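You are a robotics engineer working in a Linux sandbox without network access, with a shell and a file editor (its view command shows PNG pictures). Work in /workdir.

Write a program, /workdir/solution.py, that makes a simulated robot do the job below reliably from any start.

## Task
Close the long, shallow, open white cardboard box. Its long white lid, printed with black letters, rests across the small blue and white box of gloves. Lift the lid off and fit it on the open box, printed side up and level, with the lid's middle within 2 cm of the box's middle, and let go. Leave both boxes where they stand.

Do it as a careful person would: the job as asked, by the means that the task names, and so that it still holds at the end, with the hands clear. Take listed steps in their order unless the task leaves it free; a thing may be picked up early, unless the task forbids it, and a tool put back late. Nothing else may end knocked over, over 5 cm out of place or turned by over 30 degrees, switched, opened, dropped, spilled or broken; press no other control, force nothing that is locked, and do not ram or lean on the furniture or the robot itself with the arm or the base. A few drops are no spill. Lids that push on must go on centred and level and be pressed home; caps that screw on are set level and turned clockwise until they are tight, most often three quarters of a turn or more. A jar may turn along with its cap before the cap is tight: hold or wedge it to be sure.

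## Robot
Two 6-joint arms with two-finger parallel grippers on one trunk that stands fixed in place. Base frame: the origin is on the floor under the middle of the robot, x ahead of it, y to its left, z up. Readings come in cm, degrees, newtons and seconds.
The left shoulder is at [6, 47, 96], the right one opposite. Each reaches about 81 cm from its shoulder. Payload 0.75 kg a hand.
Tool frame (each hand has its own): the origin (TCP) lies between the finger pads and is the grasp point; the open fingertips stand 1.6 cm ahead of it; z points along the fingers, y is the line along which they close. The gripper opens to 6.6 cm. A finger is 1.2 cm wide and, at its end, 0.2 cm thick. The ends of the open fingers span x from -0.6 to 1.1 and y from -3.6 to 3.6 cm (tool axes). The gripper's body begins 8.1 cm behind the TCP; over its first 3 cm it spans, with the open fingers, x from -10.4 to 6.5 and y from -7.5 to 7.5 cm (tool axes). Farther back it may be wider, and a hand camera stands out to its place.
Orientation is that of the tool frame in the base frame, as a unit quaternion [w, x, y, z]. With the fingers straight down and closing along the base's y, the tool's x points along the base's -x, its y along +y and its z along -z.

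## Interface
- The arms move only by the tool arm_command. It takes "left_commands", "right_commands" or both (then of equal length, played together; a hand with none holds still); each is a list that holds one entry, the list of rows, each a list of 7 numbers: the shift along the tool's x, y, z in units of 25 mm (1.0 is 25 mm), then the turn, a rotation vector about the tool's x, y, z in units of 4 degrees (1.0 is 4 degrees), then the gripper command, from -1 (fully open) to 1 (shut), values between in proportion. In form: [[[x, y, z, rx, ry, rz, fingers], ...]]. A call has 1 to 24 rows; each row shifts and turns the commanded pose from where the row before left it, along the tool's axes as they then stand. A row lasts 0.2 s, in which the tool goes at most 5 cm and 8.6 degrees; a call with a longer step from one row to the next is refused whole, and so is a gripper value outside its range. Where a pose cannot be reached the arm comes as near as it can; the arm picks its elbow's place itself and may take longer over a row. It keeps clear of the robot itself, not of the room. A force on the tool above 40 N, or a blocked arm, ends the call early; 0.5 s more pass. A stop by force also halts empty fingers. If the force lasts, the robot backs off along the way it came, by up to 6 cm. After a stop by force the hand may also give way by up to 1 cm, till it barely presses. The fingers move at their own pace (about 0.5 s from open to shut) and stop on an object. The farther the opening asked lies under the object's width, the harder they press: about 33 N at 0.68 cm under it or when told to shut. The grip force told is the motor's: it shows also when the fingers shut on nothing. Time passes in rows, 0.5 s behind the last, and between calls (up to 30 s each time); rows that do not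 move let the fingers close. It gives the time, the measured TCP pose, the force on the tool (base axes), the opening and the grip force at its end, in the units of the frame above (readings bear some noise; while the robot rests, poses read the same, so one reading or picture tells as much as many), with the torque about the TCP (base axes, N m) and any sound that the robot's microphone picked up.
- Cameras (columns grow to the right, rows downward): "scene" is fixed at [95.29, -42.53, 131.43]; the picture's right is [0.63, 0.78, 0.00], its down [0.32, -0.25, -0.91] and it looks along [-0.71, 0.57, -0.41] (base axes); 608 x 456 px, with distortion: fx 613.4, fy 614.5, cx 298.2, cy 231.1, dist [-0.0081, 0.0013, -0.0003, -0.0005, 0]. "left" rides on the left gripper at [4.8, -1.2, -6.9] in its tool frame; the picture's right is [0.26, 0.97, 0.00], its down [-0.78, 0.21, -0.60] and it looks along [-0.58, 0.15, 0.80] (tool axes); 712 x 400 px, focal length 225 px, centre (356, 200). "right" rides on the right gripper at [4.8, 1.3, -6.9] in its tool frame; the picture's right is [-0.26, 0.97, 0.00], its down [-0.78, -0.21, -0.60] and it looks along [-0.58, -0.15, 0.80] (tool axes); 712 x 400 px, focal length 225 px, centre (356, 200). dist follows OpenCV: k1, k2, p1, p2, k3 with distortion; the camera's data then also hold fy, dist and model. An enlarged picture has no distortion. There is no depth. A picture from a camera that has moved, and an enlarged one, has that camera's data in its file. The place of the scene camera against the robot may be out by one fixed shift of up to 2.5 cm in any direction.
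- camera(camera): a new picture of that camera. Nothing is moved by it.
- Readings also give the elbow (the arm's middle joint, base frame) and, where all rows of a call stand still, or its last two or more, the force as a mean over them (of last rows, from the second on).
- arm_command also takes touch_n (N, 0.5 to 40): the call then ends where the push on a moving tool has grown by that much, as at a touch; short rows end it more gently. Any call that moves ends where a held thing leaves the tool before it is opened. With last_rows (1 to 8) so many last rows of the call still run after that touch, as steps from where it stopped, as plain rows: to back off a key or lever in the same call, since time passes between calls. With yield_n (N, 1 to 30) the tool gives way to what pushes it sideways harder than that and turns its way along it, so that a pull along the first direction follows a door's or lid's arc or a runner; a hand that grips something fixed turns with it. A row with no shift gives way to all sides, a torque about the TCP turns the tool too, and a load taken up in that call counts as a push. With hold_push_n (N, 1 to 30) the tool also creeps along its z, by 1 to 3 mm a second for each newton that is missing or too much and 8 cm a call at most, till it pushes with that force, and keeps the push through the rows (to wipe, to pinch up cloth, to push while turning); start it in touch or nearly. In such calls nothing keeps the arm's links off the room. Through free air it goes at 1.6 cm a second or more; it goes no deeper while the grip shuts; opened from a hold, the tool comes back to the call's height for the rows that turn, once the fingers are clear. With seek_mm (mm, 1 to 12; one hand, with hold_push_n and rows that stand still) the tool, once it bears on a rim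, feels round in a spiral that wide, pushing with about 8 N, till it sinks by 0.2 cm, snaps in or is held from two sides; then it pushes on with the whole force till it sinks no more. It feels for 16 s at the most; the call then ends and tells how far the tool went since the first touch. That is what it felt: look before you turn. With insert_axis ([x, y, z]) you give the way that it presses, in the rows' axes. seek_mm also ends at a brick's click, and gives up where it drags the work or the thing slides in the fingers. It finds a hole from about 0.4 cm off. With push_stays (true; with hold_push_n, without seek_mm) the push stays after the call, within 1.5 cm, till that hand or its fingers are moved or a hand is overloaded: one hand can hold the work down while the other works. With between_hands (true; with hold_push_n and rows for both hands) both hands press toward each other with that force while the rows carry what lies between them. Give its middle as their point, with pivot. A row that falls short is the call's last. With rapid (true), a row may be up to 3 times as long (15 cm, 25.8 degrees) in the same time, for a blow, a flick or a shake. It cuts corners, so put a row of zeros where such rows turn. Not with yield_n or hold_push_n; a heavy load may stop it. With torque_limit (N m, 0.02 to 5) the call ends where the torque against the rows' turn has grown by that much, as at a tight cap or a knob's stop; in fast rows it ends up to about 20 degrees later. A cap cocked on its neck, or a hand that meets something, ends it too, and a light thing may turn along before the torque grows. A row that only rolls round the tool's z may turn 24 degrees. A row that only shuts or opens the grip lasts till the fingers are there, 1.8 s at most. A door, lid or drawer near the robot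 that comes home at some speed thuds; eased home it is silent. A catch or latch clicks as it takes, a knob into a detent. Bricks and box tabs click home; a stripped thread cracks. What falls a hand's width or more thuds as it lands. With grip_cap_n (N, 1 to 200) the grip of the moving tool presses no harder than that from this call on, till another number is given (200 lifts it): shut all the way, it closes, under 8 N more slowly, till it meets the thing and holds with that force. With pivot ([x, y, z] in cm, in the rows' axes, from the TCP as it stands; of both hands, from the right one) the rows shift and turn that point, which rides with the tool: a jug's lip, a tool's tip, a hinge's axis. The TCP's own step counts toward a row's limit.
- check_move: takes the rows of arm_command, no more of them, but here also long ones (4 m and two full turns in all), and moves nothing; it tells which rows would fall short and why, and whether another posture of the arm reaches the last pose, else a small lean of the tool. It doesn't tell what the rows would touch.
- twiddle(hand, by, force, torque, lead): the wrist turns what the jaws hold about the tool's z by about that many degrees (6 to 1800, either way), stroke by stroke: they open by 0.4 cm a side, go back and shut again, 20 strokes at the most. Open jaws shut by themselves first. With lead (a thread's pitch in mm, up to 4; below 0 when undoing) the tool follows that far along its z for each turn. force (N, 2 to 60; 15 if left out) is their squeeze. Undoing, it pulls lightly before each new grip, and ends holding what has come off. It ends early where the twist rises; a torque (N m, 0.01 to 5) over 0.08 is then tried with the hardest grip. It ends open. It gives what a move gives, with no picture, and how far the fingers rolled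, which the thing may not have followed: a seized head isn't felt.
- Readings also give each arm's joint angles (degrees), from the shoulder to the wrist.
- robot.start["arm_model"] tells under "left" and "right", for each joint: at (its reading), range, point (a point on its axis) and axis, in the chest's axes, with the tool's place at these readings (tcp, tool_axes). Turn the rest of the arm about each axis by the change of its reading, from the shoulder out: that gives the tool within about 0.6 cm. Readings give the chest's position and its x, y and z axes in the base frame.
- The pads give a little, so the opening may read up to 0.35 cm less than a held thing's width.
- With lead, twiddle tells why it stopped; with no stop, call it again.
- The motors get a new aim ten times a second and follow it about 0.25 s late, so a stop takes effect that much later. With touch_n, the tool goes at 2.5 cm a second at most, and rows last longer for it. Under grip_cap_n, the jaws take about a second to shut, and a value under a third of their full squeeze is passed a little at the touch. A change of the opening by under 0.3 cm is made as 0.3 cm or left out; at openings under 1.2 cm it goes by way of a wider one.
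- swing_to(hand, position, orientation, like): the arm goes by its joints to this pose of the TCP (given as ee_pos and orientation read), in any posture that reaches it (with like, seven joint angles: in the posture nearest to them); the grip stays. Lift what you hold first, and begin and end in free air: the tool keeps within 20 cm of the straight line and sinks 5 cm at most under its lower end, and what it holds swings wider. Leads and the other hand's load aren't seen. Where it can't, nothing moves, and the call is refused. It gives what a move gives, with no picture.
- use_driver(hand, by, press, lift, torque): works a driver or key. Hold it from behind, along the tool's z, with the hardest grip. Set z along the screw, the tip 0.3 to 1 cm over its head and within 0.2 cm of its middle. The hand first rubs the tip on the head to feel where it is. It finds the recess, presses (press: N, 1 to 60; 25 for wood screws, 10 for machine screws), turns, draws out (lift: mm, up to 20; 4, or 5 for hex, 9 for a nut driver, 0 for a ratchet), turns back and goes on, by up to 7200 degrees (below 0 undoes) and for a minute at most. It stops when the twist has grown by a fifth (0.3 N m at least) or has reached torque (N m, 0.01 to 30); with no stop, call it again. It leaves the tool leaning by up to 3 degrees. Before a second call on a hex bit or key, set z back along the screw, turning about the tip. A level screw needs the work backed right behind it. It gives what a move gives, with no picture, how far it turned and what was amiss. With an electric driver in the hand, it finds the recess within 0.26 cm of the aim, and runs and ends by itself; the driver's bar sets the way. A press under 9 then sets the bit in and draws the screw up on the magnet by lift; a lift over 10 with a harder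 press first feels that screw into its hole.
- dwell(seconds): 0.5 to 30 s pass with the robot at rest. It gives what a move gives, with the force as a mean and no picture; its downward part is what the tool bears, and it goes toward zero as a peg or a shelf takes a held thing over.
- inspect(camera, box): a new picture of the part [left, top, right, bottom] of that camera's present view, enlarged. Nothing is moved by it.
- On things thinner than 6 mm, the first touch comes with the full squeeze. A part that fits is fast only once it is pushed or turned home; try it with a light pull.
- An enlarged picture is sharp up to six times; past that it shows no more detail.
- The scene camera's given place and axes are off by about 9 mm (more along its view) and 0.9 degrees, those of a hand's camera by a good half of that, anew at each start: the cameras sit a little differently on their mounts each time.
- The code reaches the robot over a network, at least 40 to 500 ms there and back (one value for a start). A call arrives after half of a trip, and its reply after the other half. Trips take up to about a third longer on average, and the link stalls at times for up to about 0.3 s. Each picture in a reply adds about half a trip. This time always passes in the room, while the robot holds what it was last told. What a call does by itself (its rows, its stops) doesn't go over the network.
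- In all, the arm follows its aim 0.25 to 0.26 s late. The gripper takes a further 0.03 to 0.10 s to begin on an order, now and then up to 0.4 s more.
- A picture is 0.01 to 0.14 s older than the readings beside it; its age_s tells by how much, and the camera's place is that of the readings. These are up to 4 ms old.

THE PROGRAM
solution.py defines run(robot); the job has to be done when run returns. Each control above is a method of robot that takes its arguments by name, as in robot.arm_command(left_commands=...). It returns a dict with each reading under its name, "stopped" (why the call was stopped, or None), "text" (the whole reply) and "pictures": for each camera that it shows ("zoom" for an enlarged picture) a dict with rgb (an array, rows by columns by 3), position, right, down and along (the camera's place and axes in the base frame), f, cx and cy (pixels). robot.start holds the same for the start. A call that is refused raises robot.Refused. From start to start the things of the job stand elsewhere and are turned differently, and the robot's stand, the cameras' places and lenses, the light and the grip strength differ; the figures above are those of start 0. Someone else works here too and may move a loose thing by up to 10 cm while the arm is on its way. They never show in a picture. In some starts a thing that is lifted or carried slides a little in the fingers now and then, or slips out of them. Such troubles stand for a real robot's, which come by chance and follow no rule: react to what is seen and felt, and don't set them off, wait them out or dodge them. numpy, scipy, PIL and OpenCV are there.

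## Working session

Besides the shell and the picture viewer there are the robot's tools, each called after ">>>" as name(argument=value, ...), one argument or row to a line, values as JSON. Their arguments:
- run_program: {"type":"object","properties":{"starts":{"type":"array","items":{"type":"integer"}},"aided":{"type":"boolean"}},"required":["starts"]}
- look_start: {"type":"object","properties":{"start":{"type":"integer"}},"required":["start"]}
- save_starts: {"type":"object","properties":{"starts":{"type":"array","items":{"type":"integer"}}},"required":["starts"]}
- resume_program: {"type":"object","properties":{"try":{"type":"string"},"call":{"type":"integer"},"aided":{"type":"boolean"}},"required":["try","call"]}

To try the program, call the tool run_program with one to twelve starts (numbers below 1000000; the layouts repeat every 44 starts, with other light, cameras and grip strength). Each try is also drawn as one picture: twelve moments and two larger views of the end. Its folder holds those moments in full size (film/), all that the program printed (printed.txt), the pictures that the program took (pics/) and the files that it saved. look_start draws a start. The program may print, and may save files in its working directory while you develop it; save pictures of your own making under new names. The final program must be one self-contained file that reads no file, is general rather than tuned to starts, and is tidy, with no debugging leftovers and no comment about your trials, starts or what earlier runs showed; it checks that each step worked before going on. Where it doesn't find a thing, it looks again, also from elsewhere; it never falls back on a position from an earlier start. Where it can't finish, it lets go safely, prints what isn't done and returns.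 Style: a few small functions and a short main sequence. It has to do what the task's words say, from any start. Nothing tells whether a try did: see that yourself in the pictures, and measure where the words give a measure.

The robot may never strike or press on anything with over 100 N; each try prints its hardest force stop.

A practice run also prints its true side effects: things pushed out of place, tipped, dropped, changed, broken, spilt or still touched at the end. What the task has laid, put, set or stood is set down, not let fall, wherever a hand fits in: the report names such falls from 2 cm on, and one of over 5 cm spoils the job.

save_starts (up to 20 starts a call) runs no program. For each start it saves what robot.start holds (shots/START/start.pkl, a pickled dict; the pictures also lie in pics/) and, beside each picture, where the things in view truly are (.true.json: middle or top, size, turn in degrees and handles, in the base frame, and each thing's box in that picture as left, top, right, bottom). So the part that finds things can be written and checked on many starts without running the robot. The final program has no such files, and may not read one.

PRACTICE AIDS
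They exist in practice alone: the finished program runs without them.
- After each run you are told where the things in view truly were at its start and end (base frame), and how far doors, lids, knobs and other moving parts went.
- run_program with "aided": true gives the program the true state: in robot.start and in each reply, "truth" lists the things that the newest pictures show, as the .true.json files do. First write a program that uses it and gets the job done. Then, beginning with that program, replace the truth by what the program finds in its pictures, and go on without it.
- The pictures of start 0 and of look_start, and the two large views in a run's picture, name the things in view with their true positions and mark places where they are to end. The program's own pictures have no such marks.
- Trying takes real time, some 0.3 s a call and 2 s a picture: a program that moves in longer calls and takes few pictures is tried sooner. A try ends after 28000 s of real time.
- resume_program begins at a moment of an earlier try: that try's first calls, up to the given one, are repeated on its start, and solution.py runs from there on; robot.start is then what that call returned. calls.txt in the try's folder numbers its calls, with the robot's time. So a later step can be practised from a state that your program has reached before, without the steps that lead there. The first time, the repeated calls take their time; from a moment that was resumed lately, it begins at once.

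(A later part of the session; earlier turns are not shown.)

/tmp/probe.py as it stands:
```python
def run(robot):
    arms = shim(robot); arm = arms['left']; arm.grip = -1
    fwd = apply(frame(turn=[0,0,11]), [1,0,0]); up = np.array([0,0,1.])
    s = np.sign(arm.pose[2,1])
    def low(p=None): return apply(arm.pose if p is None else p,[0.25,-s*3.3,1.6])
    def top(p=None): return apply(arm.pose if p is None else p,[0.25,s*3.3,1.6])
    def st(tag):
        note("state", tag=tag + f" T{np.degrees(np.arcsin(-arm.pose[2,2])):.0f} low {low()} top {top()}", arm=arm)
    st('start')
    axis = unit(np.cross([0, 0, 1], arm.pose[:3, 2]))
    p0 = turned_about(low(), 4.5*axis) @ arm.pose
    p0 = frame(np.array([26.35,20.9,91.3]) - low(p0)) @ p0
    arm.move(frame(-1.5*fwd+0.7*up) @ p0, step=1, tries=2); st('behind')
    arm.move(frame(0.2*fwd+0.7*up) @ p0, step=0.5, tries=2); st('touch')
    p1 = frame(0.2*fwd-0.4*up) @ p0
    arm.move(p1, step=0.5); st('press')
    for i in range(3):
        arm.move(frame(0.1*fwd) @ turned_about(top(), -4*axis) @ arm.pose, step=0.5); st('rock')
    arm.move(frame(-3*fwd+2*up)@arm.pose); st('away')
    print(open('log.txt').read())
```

```bash
cd /workdir; ls; cat mk.sh; wc dev/main.py; cat dev/main.py
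```

```text
__pycache__
dev
lg.sh
mk.sh
pics
runs
shots
solution.py
start0
summ.py
cd /workdir; cat dev/main.py dev/hooks.py > solution.py; python3 -m py_compile solution.py
  883  5468 41892 dev/main.py
"""Close the chart paper box."""
import collections
import itertools

import cv2
import numpy as np
from scipy.ndimage import gaussian_filter1d
from scipy.spatial.transform import Rotation as Rot

LID = np.array([35.8, 13.0, 3.3])
BOX = np.array([35.0, 12.2, 3.2])
GLOVES = np.array([12.2, 21.5, 6.6])
CARD = 0.3
GLARE = 251
NEAR_END = LID * [-0.5, 0, -0.5]
BENCH_Z = 90.0
LID_Z, RIM_Z = BENCH_Z + GLOVES[2] + LID[2], BENCH_Z + BOX[2]
SIDE, OTHER = {"left": 1, "right": -1}, {"left": "right", "right": "left"}
SHOULDER, WRIST = np.array([6, 47, 96]), np.array([0, 0, -19.97])
OPENING, FINGERTIP = 6.6, 1.6
BITE, SPAN = 1.4, 6.1
inv, norm = np.linalg.inv, np.linalg.norm
rng = np.random.default_rng(0)


class Trouble(Exception):
    """A step did not work."""


def note(what, **kwargs):  # DEV
    pass  # DEV


# ---------------------------------------------------------------- geometry

def frame(position=(0, 0, 0), turn=(0, 0, 0)):
    """4x4 poses from positions (cm) and rotation vectors (degrees); both may be batches."""
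    position, turn = np.broadcast_arrays(np.asarray(position, float), np.asarray(turn, float))
    pose = np.tile(np.eye(4), position.shape[:-1] + (1, 1))
    matrices = Rot.from_rotvec(turn.reshape(-1, 3).copy(), degrees=True).as_matrix()
    pose[..., :3, :3], pose[..., :3, 3] = matrices.reshape(position.shape + (3,)), position
    return pose


def from_axes(position, x, y, z):
    pose = frame(position)
    pose[:3, :3] = Rot.from_matrix(np.c_[x, y, z]).as_matrix()
    return pose


def turn_of(pose):
    return Rot.from_matrix(pose[:3, :3]).as_rotvec(degrees=True)


def turned_about(point, turn):
    return frame(point, turn) @ frame(-np.asarray(point, float))


def between(a, b, share):
    return frame(a[:3, 3] + share * (b[:3, 3] - a[:3, 3]), turn_of(a)) @ frame(turn=share * turn_of(inv(a) @ b))


def apply(pose, points):
    offset = pose[..., None, :3, 3] if np.ndim(points) > 1 else pose[..., :3, 3]
    return np.asarray(points, float) @ np.swapaxes(pose[..., :3, :3], -1, -2) + offset


def unit(v):
    return v / (norm(v, axis=-1, keepdims=True) + 1e-9)


def tilt(pose):
    return np.degrees(np.arccos(np.clip(pose[2, 2], -1, 1)))


def corners(size, z=0.0):
    """Corners of a carton at height z, anticlockwise; its origin is the middle of its top."""
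    return np.c_[np.array([[1, 1], [-1, 1], [-1, -1], [1, -1]]) * size[:2] / 2, np.full(4, z)]


def gap(a, b):
    """How far the lid's corners at pose a lie from those at pose b, at most."""
    return norm(apply(a, corners(LID)) - apply(b, corners(LID)), axis=1).max()


# ---------------------------------------------------------------- seeing

class View:
    """A grey picture with its camera."""

    def __init__(self, picture, mount_error):
        self.grey = picture["rgb"].astype(np.float32).mean(2)
        self.dark, self.glare = 0.42 * np.percentile(self.grey, 85), np.mean(self.grey > GLARE)
        self.f, self.centre = picture["f"], np.array([picture["cx"], picture["cy"]]) - 0.5
        self.pose = from_axes(*(picture[k] for k in ("position", "right", "down", "along"))) @ mount_error
        self.picture = picture  # DEV

    @property
    def eye(self):
        return self.pose[:3, 3]

    def slopes(self):
        """The brightness gradient as complex numbers, near 1 in size on any edge and 0 on the dark arms."""
        gy, gx = np.gradient(cv2.GaussianBlur(self.grey, (0, 0), 1.0))
        lit = cv2.dilate(self.grey, np.ones((5, 5))) > self.dark
        return np.complex64(lit * (gx + 1j * gy) / np.sqrt(gx * gx + gy * gy + 3))

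    def project(self, pose, points):
        p = apply(inv(self.pose) @ pose, points)
        return p[..., :2] / np.maximum(p[..., 2:], 0.5) * self.f + self.centre

    def levelling(self, pose):
        """The turn about the camera that makes this pose level: it undoes the camera's tilt error."""
        return turned_about(self.eye, unit(np.cross(pose[:3, 2], [0, 0, 1])) * tilt(pose))


def sample(image, uv, outside=0.0):
    flat = uv.reshape(-1, uv.shape[-2], 2).astype(np.float32)
    parts = [cv2.remap(image, flat[i:i + 30000], None, cv2.INTER_LINEAR, borderValue=outside)
             for i in range(0, len(flat), 30000)]
    return np.concatenate(parts).reshape(uv.shape[:-1] + image.shape[2:])


def carton_edges(size, eye):
    """Edges of the lid or box that face the eye: (start, end, sign of the brightness step to their left)."""
    top, foot, inner = corners(size), corners(size, -size[2]), corners(size - 2 * CARD)
    facing = np.cross(np.roll(top, -1, 0) - top, eye - top)[:, 2] < 0
    edges = []
    for i, j in zip(range(4), (1, 2, 3, 0)):
        if facing[i] or eye[2] > 0:
            edges.append((top[i], top[j], int(eye[2] > 4 and (size is BOX or not facing[i]))))
        if facing[i]:
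            edges.append((foot[i], foot[j], int(size is BOX)))
        if facing[i] or facing[j]:
            edges.append((top[j], foot[j], 0))
        if size is BOX:
            edges.append((inner[i], inner[j], -1))
    return edges


def finger_edges(width):
    """Outline of the fingers' ends in the tool frame, as the hand's own camera sees it."""
    edges = []
    for s in (1, -1):
        line = np.array([[1.31, 1.51, -1.4], [0.73, 0.15, 1.6], [0.73, 0, 1.6], [-0.26, 0, 1.6], [-1.68, 0.37, -2.4]])
        line = (line + [0, width / 2, 0]) * [1, s, 1]
        edges += [(line[i], line[i + 1], 0) for i in (0, 2, 3)]
    return edges


def edge_steps(view, edges, pose, reach):
    """Cut the edges into pieces and find the brightness steps within reach (px) across each.
    Gives the steps' offsets and strengths, each piece's weight, its offset per change of pose, and the share in view."""
    pieces, signs, weight = [], [], []
    for a, b, sign in edges:
        n = 2 + int(norm(b - a) / 3.5)
        cuts = np.linspace(a, b, n + 1)
        pieces += list(zip(cuts[:-1], cuts[1:]))
        signs += [sign] * n
        weight += [np.clip(5 / n, 0.5, 1)] * n
    pieces, signs, weight = np.array(pieces), np.array(signs), np.array(weight)
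    middle = pieces.mean(1)
    a, b = view.project(pose, pieces[:, 0]), view.project(pose, pieces[:, 1])
    left = unit(b - a)[:, ::-1] * [1, -1]
    offsets = np.arange(-reach - 2, reach + 2.1, 0.5)
    line = a[:, None] + (b - a)[:, None] * np.linspace(0.08, 0.92, 20)[:, None]
    strip = sample(view.grey, line[:, None] + offsets[:, None, None] * left[:, None, None], np.nan)
    near = strip[:, np.abs(offsets) <= 4]
    seen = (near.max(1).min(1) > view.dark) & (near.mean(2).min(1) < GLARE)
    slope = np.nan_to_num(2 * gaussian_filter1d(strip.mean(2), 1.5, order=1, mode="nearest"))
    size = np.abs(slope)
    before, after = np.roll(size, 1, 1), np.roll(size, -1, 1)
    peak = (size >= before) & (size > after)
    strength = peak * size ** 2 / (size ** 2 + 4.0) * np.where(slope * signs[:, None] < 0, 0.2, 1)
    place = offsets + peak * 0.25 * (before - after) / np.minimum(before + after - 2 * size, -1e-6)
    moved = view.project(pose @ frame(0.01 * np.eye(6)[:, :3], 0.01 * np.eye(6)[:, 3:]), middle)
    jacobian = ((moved - view.project(pose, middle)) * left).sum(2).T / 0.01
    use = seen & (norm(b - a, axis=1) > 5)
    return place[use], strength[use], weight[use], jacobian[use], seen.mean()


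def best_change(place, strength, jacobian, prior, reach):
    """Random search for the change of pose that puts the most edge pieces on steps."""
    grid, rows, best = np.arange(-reach, reach + 0.1, 0.5), np.arange(len(place)), np.zeros((1, 6))
    for width in reach * np.array([0.3, 0.2, 0.15, 0.1, 0.07]):
        blur = np.exp(-0.5 * ((place[:, None] - grid[:, None]) / (0.7 * max(width, 1))) ** 2)
        table = (strength[:, None] * blur).max(2)
        scatter = inv(jacobian.T @ jacobian / len(place) / (0.6 * width) ** 2 + prior * (0.3 * reach / width) ** 2)
        tries = best[:, None] + rng.multivariate_normal(np.zeros(6), scatter, (len(best), 3000 // len(best)))
        tries = tries.reshape(-1, 6)
        index = np.clip(np.rint(2 * (tries @ jacobian.T + reach)), 0, len(grid) - 1).astype(int)
        best = tries[np.argsort(0.3 * (tries @ prior * tries).sum(1) - table[rows, index].sum(1))[:30]]
    return best[0]


def fit(view, edges_from, pose, reach, spread=(2, 2, 2, 5, 5, 5)):
    """Move the pose (by about spread at most) until the model's edges lie on the picture's.
    Gives the pose, how well the edges in view match (0 to 1), and the share of them in view."""
    prior, change = np.diag(1 / np.square(spread)), np.zeros(6)
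    for reach in (reach, reach // 2 + 1, 3, 2):
        edges = edges_from(apply(inv(pose), view.eye))
        place, strength, weight, jacobian, in_view = edge_steps(view, edges, pose, reach)
        if len(place) < 6:
            return pose, 0.0, in_view
        change = best_change(place, strength * weight[:, None], jacobian, prior, reach) if reach > 3 else np.zeros(6)
        for _ in range(4):
            match = strength * np.exp(-0.5 * ((place - (jacobian @ change)[:, None]) / 1.2) ** 2)
            pull = jacobian.T * match.max(1) * weight
            change = np.linalg.solve(pull @ jacobian + prior, pull @ place[np.arange(len(place)), match.argmax(1)])
        pose = pose @ frame(change[:3], change[3:])
    return pose, np.average(match.max(1), weights=weight), in_view


def climb(view, edges, poses, blur, turns=1.5, doubt=lambda poses: 0):
    """Let many guessed poses climb to where the edges lie on the picture's; gives the best distinct ones."""
    starts, ends, signs = map(np.array, zip(*edges))
    signed, weight = np.abs(signs) > 0, norm(ends - starts, axis=1) ** 0.4
    field = np.dstack([view.slopes(), view.slopes() ** 2]).view(np.float32)
    px_per_cm = view.f / norm(apply(poses[:99], (starts + ends) / 2) - view.eye, axis=2).mean()

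    def rate(poses):
        a, b = view.project(poses, starts), view.project(poses, ends)
        seen = sample(blurred, a[..., None, :] + (b - a)[..., None, :] * np.linspace(0.04, 0.96, 12)[:, None]).mean(-2)
        left = unit(b - a) @ [1j, -1]
        agree = np.where(signed, seen[..., :2] @ [1, 1j] * -left.conj(), seen[..., 2:] @ [1, 1j] * left.conj() ** 2)
        return np.sqrt(np.maximum(agree.real, 0)) @ weight / weight.sum() - doubt(poses)

    pivot = frame((starts + ends).mean(0) / 2)
    for cm, count in ((1.2, 300), (0.8, 200), (0.6, 150), (0.4, 100), (0.3, 100), (0.2, 100)):
        blurred = cv2.GaussianBlur(field, (0, 0), blur * cm * min(px_per_cm, 12))
        poses = poses[np.argsort(-rate(poses))[:count]]
        for _ in range(2):
            noise = rng.normal(size=(len(poses), 20, 6)) * cm * (np.arange(20) > 0)[:, None]
            tries = poses[:, None] @ pivot @ frame(0.5 * noise[..., :3], turns * noise[..., 3:]) @ inv(pivot)
            poses = tries[np.arange(len(poses)), rate(tries).argmax(1)]
    best = []
    for pose in poses[np.argsort(-rate(poses))]:
        if len(best) < 10 and all(gap(pose, other) > 1.2 for other in best):
            best.append(pose)
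    return best


def find(view, size, candidates, plausible, least):
    """Fit the lid or box from each candidate pose; gives the best plausible one, or None."""
    found = []
    for pose in candidates:
        reach = 4 + int(0.8 * view.f / norm(pose[:3, 3] - view.eye))
        pose, match, in_view = fit(view, lambda eye: carton_edges(size, eye), pose, reach)
        if plausible(pose) and in_view > 0.5:
            found.append((match * min(in_view + 0.25, 1), pose))
    match, pose = max(found, key=lambda f: f[0], default=(0, None))
    note("find", size=size, match=match, view=view, pose=pose)  # DEV
    return pose if match > least else None


def find_level(view, size, centre, radius, least, n=80000):
    """The lid or box lying level, turned any way, around a centre; the camera's own tilt is a little unsure."""
    poses = frame(centre + rng.uniform(-1, 1, (n, 3)) * [radius, radius, 0], rng.uniform(-90, 90, (n, 1)) * [0, 0, 1])
    guesses = turned_about(view.eye, rng.normal(size=(n, 3)) * [3, 3, 0]) @ poses
    outline = [(a, b, int(size is LID)) for a, b in zip(corners(size), np.roll(corners(size), -1, 0))]
    return find(view, size, climb(view, outline, guesses, 1),
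                lambda pose: tilt(pose) < 12 and abs((view.levelling(pose) @ pose)[2, 3] - centre[2]) < 3, least)


def find_lid(view, expected, cm, least):
    """The lid within about cm of the expected pose."""
    def plausible(pose):
        change = inv(expected) @ pose
        return norm(turn_of(change)[:2]) < 7 + 3 * cm and norm(apply(change, NEAR_END) - NEAR_END) < 3 * cm

    guesses = guesses_near(expected @ frame(NEAR_END), cm, 2.5 * cm) @ frame(-NEAR_END)
    candidates = climb(view, carton_edges(LID, apply(inv(expected), view.eye)), guesses, 0.5)
    note("expect", pose=expected)  # DEV
    return find(view, LID, [expected] + candidates, plausible, least)


def find_wall(view, lid):
    """The lid's pose from close up, where only its end wall shows: a plain face between four edges. None if unclear."""
    to_wall = frame(NEAR_END)
    face = np.array([[0, 1, 1], [0, -1, 1], [0, -1, -1], [0, 1, -1]]) * LID / 2
    edges = [(a, b, 0) for a, b in zip(face, np.roll(face, -1, 0))]
    inside = np.array(list(itertools.product([0], np.linspace(-5.5, 5.5, 8), np.linspace(-1.4, 1.1, 8))))
    view.grey = cv2.medianBlur(view.grey, 5)
    busy = cv2.GaussianBlur(np.float32(np.abs(view.slopes()) > 0.7), (0, 0), 2)

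    def doubt(walls):
        change = inv(lid @ to_wall) @ walls
        stray = np.square(change[..., :3, 3] / 8).sum(-1) + np.square(change[..., :3, :3] - np.eye(3)).sum((-1, -2)) * 2
        return stray + 2 * sample(busy, view.project(walls, inside)).mean(-1)

    found = []
    for wall in climb(view, edges, guesses_near(lid @ to_wall, 0.8, 1.5), 0.7, 0.7, doubt):
        wall, match, in_view = fit(view, lambda eye: edges, wall, 8, (0.5, 0.5, 0.5, 1.5, 0.7, 1.5))
        found.append((match * (in_view + 2) / 3 - doubt(wall), wall @ inv(to_wall)))
    match, pose = max(found, key=lambda f: f[0])
    note("near", view=view, pose=pose, match=match, in_view=0, off=inv(lid @ to_wall) @ pose @ to_wall)  # DEV
    return pose if match > 0.5 else None


def guesses_near(pose, cm, degrees, n=20000):
    return pose @ frame(rng.normal(size=(n, 3)) * cm, rng.normal(size=(n, 3)) * degrees)


def same_way(pose, like):
    """The carton looks alike turned by half a turn: take the pose that points like the other."""
    return pose if pose[:3, 0] @ like[:3, 0] > 0 else pose @ frame(turn=[0, 0, 180])


# ---------------------------------------------------------------- moving

class Arm:
    """One arm with its gripper and camera."""

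    def __init__(self, robot, name):
        self.robot, self.name, self.grip, self.reply = robot, name, 1.0, robot.start
< truncated lines 329-551 >
...both take the lid and put it on")
    return best


def stage(box, low):
    """The points that must be in view while the lid goes on."""
    return apply(box, np.vstack([corners(BOX, -BOX[2]), corners(LID, 4 + LID[2]), apply(beside_box(low), corners(LID))]))


def vantage(arm, box, low):
    """A pose of the free hand from which its camera sees that stage, large and past the fingers."""
    points, options = stage(box, low), []
    for *eye, sign in itertools.product(range(20, 60, 4), range(-25, 40, 5), (127, 131, 135), (1, -1)):
        along = unit(points.mean(0) - eye)
        for right in (box[:3, 0], np.cross(along, [0, 0, 1])):
            pose = arm.aimed(eye, points, sign * right)
            lowest = arm.whole.project(arm.whole.pose @ inv(pose @ arm.mount), points)[:, 1].max()
            joints, margin = postures(arm.name, [pose])
            cost = norm(points.mean(0) - eye) + max(0, lowest - 160) / 2 + abs(joints[0, 4]) / 30
            cost += 60 * abs(along[2] + 0.82) + 10 * abs(along @ box[:3, 0]) + 20 * max(0, SIDE[arm.name] * along[1])
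            if margin > 12 and not crowding([pose], frame(), box):
                options.append((cost, pose, joints[0]))
    if not options:
        raise Trouble("the free hand has no view of the box")
    return min(options, key=lambda option: option[0])[1:]


# ---------------------------------------------------------------- the job

def around(pose, size, margin):
    return apply(pose, np.vstack([corners(size + 2 * margin, z) for z in (0, -size[2])]))


def spot(arm, size, centre, radius):
    """Find the lid or box lying level near centre, then measure it enlarged. Gives its pose and that view, or None."""
    for zoom in (around(frame(centre), np.zeros(3), 22), None):
        view = arm.look(zoom)
        pose = find_level(view, size, centre, radius, 0.45)
        if pose is not None:
            view = arm.look(around(pose, size, 3))
            pose = find_level(view, size, np.r_[pose[:2, 3], centre[2]], 7, 0.64 if size is BOX else 0.78)
        if pose is not None:
            return pose, view
    return None, None


def survey(arms, size, height, lookouts):
    """Look over the bench from one place after another until the thing is found."""
    for name, eye, target in lookouts:
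        swing_to_view(arms[name], eye, [*target, height])
        pose, view = spot(arms[name], size, np.array([*target, height]), 28)
        if view:
            return view.levelling(pose) @ pose
    raise Trouble("the %s is nowhere to be seen" % ("box" if size is BOX else "lid"))


class Watcher:
    """The free hand, held still, whose camera measures the lid against the box."""

    def __init__(self, arm, box, low):
        self.arm, self.box = arm, box
        arm.swing(*vantage(arm, box, low))
        self.find_box()
        camera = arm.pose @ arm.mount
        arm.move(arm.aimed(camera[:3, 3], stage(inv(self.level) @ self.box, low), camera[:3, 0]), tries=2)
        self.find_box()

    def find_box(self):
        seen, view = spot(self.arm, BOX, self.box[:3, 3], 14)
        if not view:
            raise Trouble("the box is not where it was")
        self.level = view.levelling(seen)
        self.box = self.level @ same_way(seen, self.box)

    def see(self, expected):
        """The lid's pose."""
        for cm, least in ((1, 0.85), (1.5, 0.82), (2.5, 0.8), (1, 0.75), (2, 0.7)):
            view = self.arm.look(np.vstack([around(self.box, BOX, 0), around(expected, LID, cm)]))
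            view.pose = self.level @ view.pose
            lid = find_lid(view, expected, cm, least)
            if lid is not None:
                break
        else:
            raise Trouble("the lid is not where it should be")
        note("see", view=view, lid=lid, box=self.box)  # DEV
        return same_way(lid, expected)


def calibrate(arm, view):
    """Find where the camera really sits from the outline of the open fingers; the clearest outline so far counts."""
    view.grey, view.dark = cv2.GaussianBlur(np.float32(view.grey > 1.25 * view.dark), (0, 0), 1) * 50, -1
    seen, match, _ = fit(view, lambda eye: finger_edges(arm.width), arm.pose, 30, (0.5, 0.5, 0.5, 0.3, 0.3, 0.3))
    note("fingers", view=view, arm=arm, seen=seen, match=match)  # DEV
    if match > arm.mount_match:
        arm.mount_error, arm.mount_match = arm.mount_error @ inv(view.pose) @ arm.pose @ inv(seen) @ view.pose, match


def sight(arm, lid, spreads):
    """The lid as this hand's own camera sees it."""
    for cm in spreads:
        view = arm.look(around(lid, LID, 2 * cm))
        seen = find_lid(view, lid, cm, 0.75)
        if seen is not None:
            return seen
    raise Trouble("the lid is not where it was")


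def take(arm, lid, hold, joints):
    """Steer the open fingers round the lid's end by sight, and pinch it. Gives the lid's pose."""
    first = viewpoint(lid, hold, 1)
    arm.swing(frame([0, 0, 2]) @ first, joints)
    arm.open_to(OPENING)
    calibrate(arm, arm.look())
    lid = sight(arm, lid, (2, 3.5))
    arm.move(viewpoint(lid, hold, 0.4), step=2, tries=2)
    lid = sight(arm, lid, (0.7, 1.5))
    arm.move(viewpoint(lid, hold, 0), tries=3)
    if arm.mount_match < 0.85:
        calibrate(arm, arm.look())
    for _ in range(4):
        seen = find_wall(arm.look(), lid)
        lid = lid if seen is None else seen
        if norm((lid @ pinch(hold) - arm.pose)[:3, 3]) < 0.3:
            break
        arm.move(lid @ pinch(hold), step=1, tries=3)
    arm.open_to(0)
    note("state", tag="pinched", arm=arm)  # DEV
    if not arm.holding:
        raise Trouble("the fingers missed the lid")
    return lid


def back_off(arm):
    """Open the fingers, draw them out and raise the hand."""
    arm.open_to(OPENING)
    if arm.pose[2, 3] < 107:
        arm.move(arm.pose @ frame([0, 0, -5]))
        arm.move(frame([0, 0, 116 - arm.pose[2, 3]]) @ arm.pose, step=3)


def park(arm):
    pose = frame([20, 28 * SIDE[arm.name], 120], [0, 170, 0])
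    arm.swing(pose, postures(arm.name, [pose])[0][0])
    arm.open_to(0)


def raised(lid):
    return frame([0, 0, 4]) @ lid @ frame(turn=[0, -3, 0])


def set_back(arm, lid, hold):
    """Set the held lid down on the glove box and let go."""
    arm.move(raised(lid) @ pinch(hold), step=2)
    arm.move(lid @ pinch(hold), step=0.7, tries=2)
    note("state", tag="set back", arm=arm)  # DEV
    back_off(arm)
    note("state", tag="left", arm=arm)  # DEV


def pick(arms, lid, box):
    """Pinch the lid in a way that suits putting it on. Gives the plan and the lid's pose as the holding hand saw it."""
    for _ in range(3):
        way = plan(lid, box)
        note("plan", name=way.hand, tag=(way.hold, way.swivel), lid=way.lid, box=way.box)  # DEV
        holder = arms[way.hand]
        if abs(arms[OTHER[way.hand]].pose[1, 3]) < 22 or arms[OTHER[way.hand]].pose[2, 3] < 118:
            park(arms[OTHER[way.hand]])
        seen = take(holder, way.lid, way.hold, way.joints)
        if not way.swivel:
            return way, seen
        for share in (0, 0.3, 0.6):
            holder.move(raised(swivelled(seen, way.swivel * share)) @ pinch(way.hold))
        set_back(holder, swivelled(seen, way.swivel), way.hold)
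        lid = swivelled(way.lid, way.swivel)
    raise Trouble("there is no room to put the lid on")


class Carrier:
    """The hand that holds the lid, steered by what the watcher sees."""

    def __init__(self, arm, hold, watcher):
        self.arm, self.hold, self.watcher = arm, hold, watcher
        self.in_hand = inv(pinch(hold))

    @property
    def lid(self):
        """The lid's pose in the box's frame."""
        return inv(self.watcher.box) @ self.arm.pose @ self.in_hand

    def steer(self, goal, within=0.5, tries=1, step=1.0):
        """Bring the lid to a pose in the box's frame."""
        arm, grasp = self.arm, pinch(self.hold)
        for _ in range(tries):
            arm.move(arm.displaced(self.watcher.box @ self.lid @ grasp, self.watcher.box @ goal @ grasp), step)
            self.in_hand = inv(arm.pose) @ self.watcher.see(arm.pose @ self.in_hand)
            note("steer", carrier=self, goal=goal)  # DEV
            if gap(self.lid, goal) < within:
                break


def hook(carrier, low):
    """Dip one far corner of the lid beside the box's, then sweep it down against that corner, so that the other one
    clears the rim too. The lid keeps its slant and direction all the way, as the joints lag when they turn back."""
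    carrier.steer(beside_box(low), 2.0, 3, step=2)
    carrier.steer(over_box(low, 1.0, 1.2, 4.0, pitch=2), 1.0, 3)
    carrier.steer(over_box(low, 1.2, 1.2, 2.0), 0.7, 3)
    carrier.steer(over_box(low, 0.9, 0.9, 0.5), 0.5, 3)
    carrier.steer(over_box(low, 0.6, 0.4, -0.4), 0.6, 2)
    carrier.steer(over_box(low, -0.1, -0.9, -2.0), step=0.6)
    carrier.steer(over_box(low, -0.3, -0.9, -2.2, 7.5, 0))
    return apply(carrier.lid, corners(LID, -LID[2]))[[0, 3], 2].max() < -0.9


def let_down(carrier):
    """Rest the lid's near end on the lower finger, then draw that out, ever steeper, until the wall slides off it.
    Gives the box's pose as this hand reckons it."""
    arm, foot = carrier.arm, [-LID[0] / 2, carrier.hold[0], -LID[2]]
    box = arm.pose @ inv(pinch(carrier.hold)) @ inv(carrier.lid)
    back, axis = -carrier.watcher.box[:3, 0], unit(np.cross([0, 0, 1], arm.pose[:3, 2]))
    rise = 2.3 - apply(carrier.lid, foot)[2] + (OPENING - arm.width) / 2
    arm.open_to(4.5)
    arm.move(frame([0, 0, rise]) @ arm.pose, tries=3)
    arm.open_to(OPENING)
    lid = inv(carrier.watcher.box) @ carrier.watcher.see(carrier.watcher.box @ over_box(0, -0.3, 0, -3, 8.5, 0))
    note("state", tag="opened %.1f" % apply(lid, foot)[2], arm=arm)  # DEV
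    start = frame([0, 0, 2.3 - apply(lid, foot)[2]]) @ arm.pose
    tip = apply(start, [0, -carrier.hold[2] * OPENING / 2, 0])
    for degrees, cm in ((0, 0), (12, 0.7), (24, 1.5), (36, 2.5), (36, 4.5)):
        arm.move(frame(cm * back) @ turned_about(tip, degrees * axis) @ start, tries=2)
        note("state", tag="tilt", arm=arm)  # DEV
    return box


def squarest(arm, way, lid):
    """The hold for the squeeze: as nearly along the lid as the arm has room for."""
    _, skew, camera_side = way.hold
    for share in (0, 0.25, 0.5, 0.75, 1):
        hold = (0, share * skew, camera_side)
        path = [viewpoint(lid, hold, 0.7), lid @ straddle(hold), lid @ straddle(hold) @ frame([0, 0, -4])]
        joints, margin = postures(arm.name, [arm.pose] + path)
        if margin > 8 and np.abs(joints[0] - arm.reply[arm.name + "_joint angles"]).max() < 45 and not crowding(path, way.lid, way.box):
            break
    note("squarest", hold=hold, margin=margin)  # DEV
    return hold


def squeeze_home(arm, lid, hold):
    """Back the box's wall with one finger while the other draws the lid against it, so that its raised end drops."""
    pose = straddle(hold)
    arm.move(viewpoint(lid, hold, 0.7), step=2, tries=2)
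    arm.open_to(SPAN)
    lid = sight(arm, lid, (0.7, 1.2, 2))
    arm.move(lid @ frame([-2, 0, 1.5]) @ pose, tries=2)
    view = arm.look()
    lid = next(seen for seen in (find_lid(view, lid, 0.8, 0.7), find_wall(view, lid), lid) if seen is not None)
    arm.move(lid @ frame([-0.1, 0, 0.7]) @ pose, step=0.7, tries=2)
    note("state", tag="before", arm=arm)  # DEV
    arm.move(lid @ frame([-0.1, 0, -PRESS]) @ pose, step=0.5)
    note("state", tag="touch", arm=arm)  # DEV
    arm.open_to(SPAN - 1.6, force=FORCE)
    note("state", tag="closed", arm=arm)  # DEV
    for degrees in ROCKS:
        if arm.width > SPAN - 1.3:
            arm.move(lid @ frame([0, 0, -PRESS]) @ turned_about(apply(pose, [0, 0, FINGERTIP]), [0, -degrees, 0]) @ pose, step=0.5)
            note("state", tag="rock", arm=arm)  # DEV
    gave = arm.width < SPAN - 1.3
    arm.open_to(OPENING)
    note("state", tag="open", arm=arm)  # DEV
    arm.move(frame([0, 0, 0.5]) @ arm.pose @ frame([0, 0, -4]), step=1)
    note("state", tag="away", arm=arm)  # DEV
    return gave


PRESS, FORCE, ROCKS = 0.1, 8, (4, 8)


def lay_on(arms, way, lid):
    """Carry the pinched lid over and lay it on the box, far end hooked; if that fails, it goes back on the glove box."""
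    holder = arms[way.hand]
    watcher = Watcher(arms[OTHER[way.hand]], way.box, way.low)
    carrier = Carrier(holder, way.hold, watcher)
    try:
        holder.move(raised(lid) @ pinch(way.hold), tries=2)
        note("state", tag="lifted", arm=holder)  # DEV
        for _ in range(3):
            if hook(carrier, way.low):
                break
            carrier.steer(over_box(way.low, 0.5, 0.5, 4.0, pitch=2))
            carrier.steer(beside_box(way.low))
            holder.move(raised(lid) @ pinch(way.hold), step=2)
            watcher.find_box()
        else:
            raise Trouble("the lid's far end would not go over the box")
    except Trouble:
        if holder.holding:
            holder.move(frame([0, 0, max(0, 104 - holder.pose[2, 3])]) @ holder.pose)
            set_back(holder, lid, way.hold)
        raise
    return watcher, let_down(carrier)


def seat(arm, way, watcher, box):
    """Work the lid's raised end down until the watcher sees all four corners home. box is its pose for this hand."""
    lid = AJAR
    for _ in range(5):
        lid = inv(watcher.box) @ watcher.see(watcher.box @ lid)
        note("end", rel=lid)  # DEV
        if apply(lid, corners(LID))[:, 2].max() < 1:
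            return True
        try:
            if squeeze_home(arm, box @ lid, squarest(arm, way, box @ lid)):
                lid = SEATED
        except Trouble as trouble:
            print("Trouble:", trouble)
            back_off(arm)
    return False


LID_LOOKOUTS = (("right", (38, -38, 133), (48, -8)), ("right", (36, -22, 133), (48, 4)), ("right", (20, -14, 136), (54, -12)),
                ("left", (24, 20, 133), (50, 5)))
BOX_LOOKOUTS = (("right", (42, -14, 130), (48, 19)), ("right", (26, -10, 134), (48, 19)), ("left", (24, 34, 133), (50, 15)),
                ("right", (36, -30, 133), (48, -5)))


def run(robot):
    note("start", robot=robot)  # DEV
    arms = {name: Arm(robot, name) for name in SIDE}
    for arm in arms.values():
        calibrate(arm, View(robot.start["pictures"][arm.name], arm.mount_error))
        arm.move(frame([min(0, 27 - arm.pose[0, 3]), 0, 10]) @ arm.pose, step=4)
    closed = False
    for _ in range(2):
        try:
            park(arms["left"])
            box = survey(arms, BOX, RIM_Z, BOX_LOOKOUTS)
            way, lid = pick(arms, survey(arms, LID, LID_Z, LID_LOOKOUTS), box)
            closed = seat(arms[way.hand], way, *lay_on(arms, way, lid))
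            break
        except (Trouble, robot.Refused) as trouble:
            print("Trouble:", trouble)
            note("trouble", text=str(trouble))  # DEV
        finally:
            for arm in arms.values():
                back_off(arm)
    if not closed:
        print("Not done: the lid is not seated on the box.")
```

```bash
cd /workdir; cat dev/hooks.py; echo ------; cat dev/shim.py; echo -----; cat dev/probe.py; echo -----; cat dev/ed.py; cat lg.sh
```

```text
import pickle
np.set_printoptions(precision=2, suppress=True, linewidth=200)
D = dict(n=0, truth={}, log=None, calls=0)
def say(*a):
    print(*a, file=D['log'], flush=True)
def tpose(name):
    t = D['truth'].get(name)
    if not t: return None
    return frame(np.array(t['centre']) + [0, 0, t['size'][2] / 2], [0, 0, t['yaw']])
def tstr():
    return ' '.join((f"L{t['centre']} y{t['yaw']:.0f} t{t['tilt']} z{t['foot_top_z']}" if n[-3:] == 'lid' else f"B{t['centre'][:2]} y{t['yaw']:.1f}").replace(', ', ' ') for n, t in D['truth'].items() if n.startswith('chart'))
def pstr(T):
    y, p, r = Rot.from_matrix(T[:3, :3]).as_euler('ZYX', degrees=True)
    return f'{T[:3,3]} ypr {y:.1f} {p:.1f} {r:.1f}'
def save(view, items, tag):
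    im = view.picture['rgb'][:, :, ::-1].copy()
    for edges, pose, col in items:
        if pose is None: continue
        if isinstance(edges, np.ndarray): edges = carton_edges(edges, apply(inv(pose), view.eye))
        for a, b, s in edges:
            ok = apply(inv(view.pose) @ pose, np.linspace(a, b, 40))[:, 2] > 1
            if ok.sum() > 1:
                p = np.clip(view.project(pose, np.linspace(a, b, 40)[ok]), -5000, 5000)
                cv2.line(im, tuple((p[0] * 16).astype(int).tolist()), tuple((p[-1] * 16).astype(int).tolist()), col, 1, cv2.LINE_AA, 4)
    cv2.imwrite(f"d{D['n']:02d}_{tag}.jpg", im)
    pickle.dump(dict(pic=view.picture, pose=view.pose, items=items, truth=dict(D['truth'])), open(f"d{D['n']:02d}_{tag}.pkl", 'wb'))
def note(what, **k):
    if what == 'start':
        D['log'] = open('log.txt', 'w'); D['truth'] = {t['name']: t for t in k['robot'].start.get('truth', [])}; say(tstr())
    elif what == 'look':
        D['n'] += 1; D['truth'].update({t['name']: t for t in k['reply'].get('truth', [])})
    elif what == 'find':
        size, pose, view = k['size'], k['pose'], k['view']; name = 'lid' if size is LID else 'box'
        say(f"{D['n']} find {name} m{k['match']:.2f} sat{(view.grey>253).mean():.2f}", '' if pose is None else pstr(pose), '' if pose is None or D.get('exp') is None else f"off {apply(inv(D['exp'])@pose,NEAR_END)-NEAR_END}"); D['exp'] = None
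        save(view, [(size, pose, (0, 0, 255))], name)
    elif what == 'call':
        a = k['arm']; D.setdefault('rec', []).append(dict(name=a.name, rows=k['rows'], pose=a.pose, q=a.reply[a.name + '_joint angles'], t=a.reply['time_s'], stopped=a.reply['stopped'], f=a.reply[a.name + '_contact_force']))
        pickle.dump(D['rec'], open('rec.pkl', 'wb'))
    elif what == 'moved':
        D.setdefault('mv', []).append((k['shift'], *(k['arm'].pose - k['goal'])[:3, 3], norm(turn_of(inv(k['goal']) @ k['arm'].pose)), k['arm'].reply['time_s'])); np.save('mv.npy', D['mv'])
    elif what == 'expect':
        D['exp'] = k['pose']
    elif what == 'see':
        save(k['view'], [(LID, k['lid'], (0, 0, 255)), (BOX, k['box'], (0, 200, 0))], 'lid')
    elif what == 'fingers':
        say(f"{D['n']} fingers m{k['match']:.2f}", pstr(inv(k['arm'].pose) @ k['seen']))
        save(k['view'], [(finger_edges(k['arm'].width), k['seen'], (0, 0, 255))], 'fing')
    elif what == 'near':
        say(f"{D['n']} near m{k['match']:.2f} v{k['in_view']:.2f} off", pstr(k['off']))
        save(k['view'], [(LID, k['pose'], (0, 0, 255))], 'near')
    elif what == 'state':
        a = k['arm']; D['truth'].update({t['name']: t for t in a.reply.get('truth', [])})
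        say(k['tag'], a.reply['time_s'], a.pose[:3, 3], f"s{np.degrees(np.arcsin(-a.pose[2,2])):.0f}", 'w', a.width, a.reply[a.name + '_finger_force'], tstr())
    elif what == 'steer':
        c = k['carrier']; rel = c.lid
        F = apply(rel, corners(LID, -LID[2])); say('  steer far', F[[0, 3]].mean(0) - [17.9, 0, 0], 'near', F[[1, 2]].mean(0) + [17.9, 0, 0], pstr(rel).split('ypr')[1], f"gap {gap(rel, k['goal']):.2f} w {c.arm.width} bite {(inv(c.in_hand)[0,3]+17.9+1.6):.1f}", tstr())
    elif what == 'plan':
        say('plan', k['name'], k['tag'], pstr(k['lid']), pstr(k['box']))
    elif what == 'end':
        say('end', pstr(k['rel']), tstr())
    else:
        say(what, *(f'{a}={pstr(v) if getattr(v, "shape", 0) == (4, 4) else v}' for a, v in k.items()))
------
def shim(robot):
    start = dict(robot.start); start["pictures"] = {c: robot.camera(camera=c)["pictures"][c] for c in SIDE}
    class R:
        def __getattr__(self, k): return getattr(robot, k)
    r = R(); r.start = start; note("start", robot=r)
    return {n: Arm(r, n) for n in SIDE}
-----
def rel():
    L,B=D['truth']['chart paper box lid'],D['truth']['chart paper box']
    yaw=np.radians((B['yaw']+90)%180-90); u=np.array([np.cos(yaw),np.sin(yaw)])
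    return np.subtract(L['centre'][:2],B['centre'][:2])@u, L, B
_note=note
def note(what,**k):
    _note(what,**k)
    if what=='state':
        g,L,B=rel(); a=k['arm']; print(f"{k['tag'][:2]} w{a.width:.1f} g{g:.1f} z{L['centre'][2]} f{a.reply[a.name+'_contact_force'][2]:.0f}",end=' | ')
    if what=='squarest': print(k['hold'],round(k['margin']))
def run(robot):
    arms=shim(robot); arm=min(arms.values(),key=lambda a:a.pose[2,3]); arm.grip=-1.0
    calibrate(arm,arm.look()); g,L,B=rel(); side=np.sign(arm.pose[2,1])
    box=frame([*B['centre'][:2],RIM_Z],[0,0,(B['yaw']+90)%180-90]); z=(inv(box)@arm.pose)[:3,2]
    way=Plan(0,arm.name,(0,round(np.degrees(np.arctan2(z[1],z[0]))/15)*15,side),None,frame([50,-40,100]),box,-1,0)
    lid=box@AJAR
    for _ in range(3):
        try: squeeze_home(arm,lid,squarest(arm,way,lid))
        except Trouble as t: print(str(t)[:60]); back_off(arm)
        print('B',np.subtract(rel()[2]['centre'],B['centre'])[:2],rel()[2]['yaw']-B['yaw'])
        if rel()[1]['centre'][2]<92.1: break
-----
s=open('/workdir/dev/main.py').read()
def rep(a,b):
    global s
    assert s.count(a)>=1,a
    s=s.replace(a,b)
def block(a,b,new):
    global s
    i=s.index(a); j=s.index(b,i); s=s[:i]+new+s[j:]
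def done():
    open('/workdir/dev/main.py','w').write(s)
    import os; os.system('sh /workdir/mk.sh')
# usage: sh lg.sh run from-pattern starts...
r=$1; p=$2; shift; shift
for s in "$@"; do echo == $s; grep '^plan' runs/${r}_start$s/log.txt | cut -c1-32; sed -n "/$p/,\$p" runs/${r}_start$s/log.txt | grep -v 'see box\|find lid m0.[89]\|find lid m1' | sed 's/  */ /g; s/steer //; s/\[ /[/g; s/ \]/]/g' | cut -c1-200; done
```

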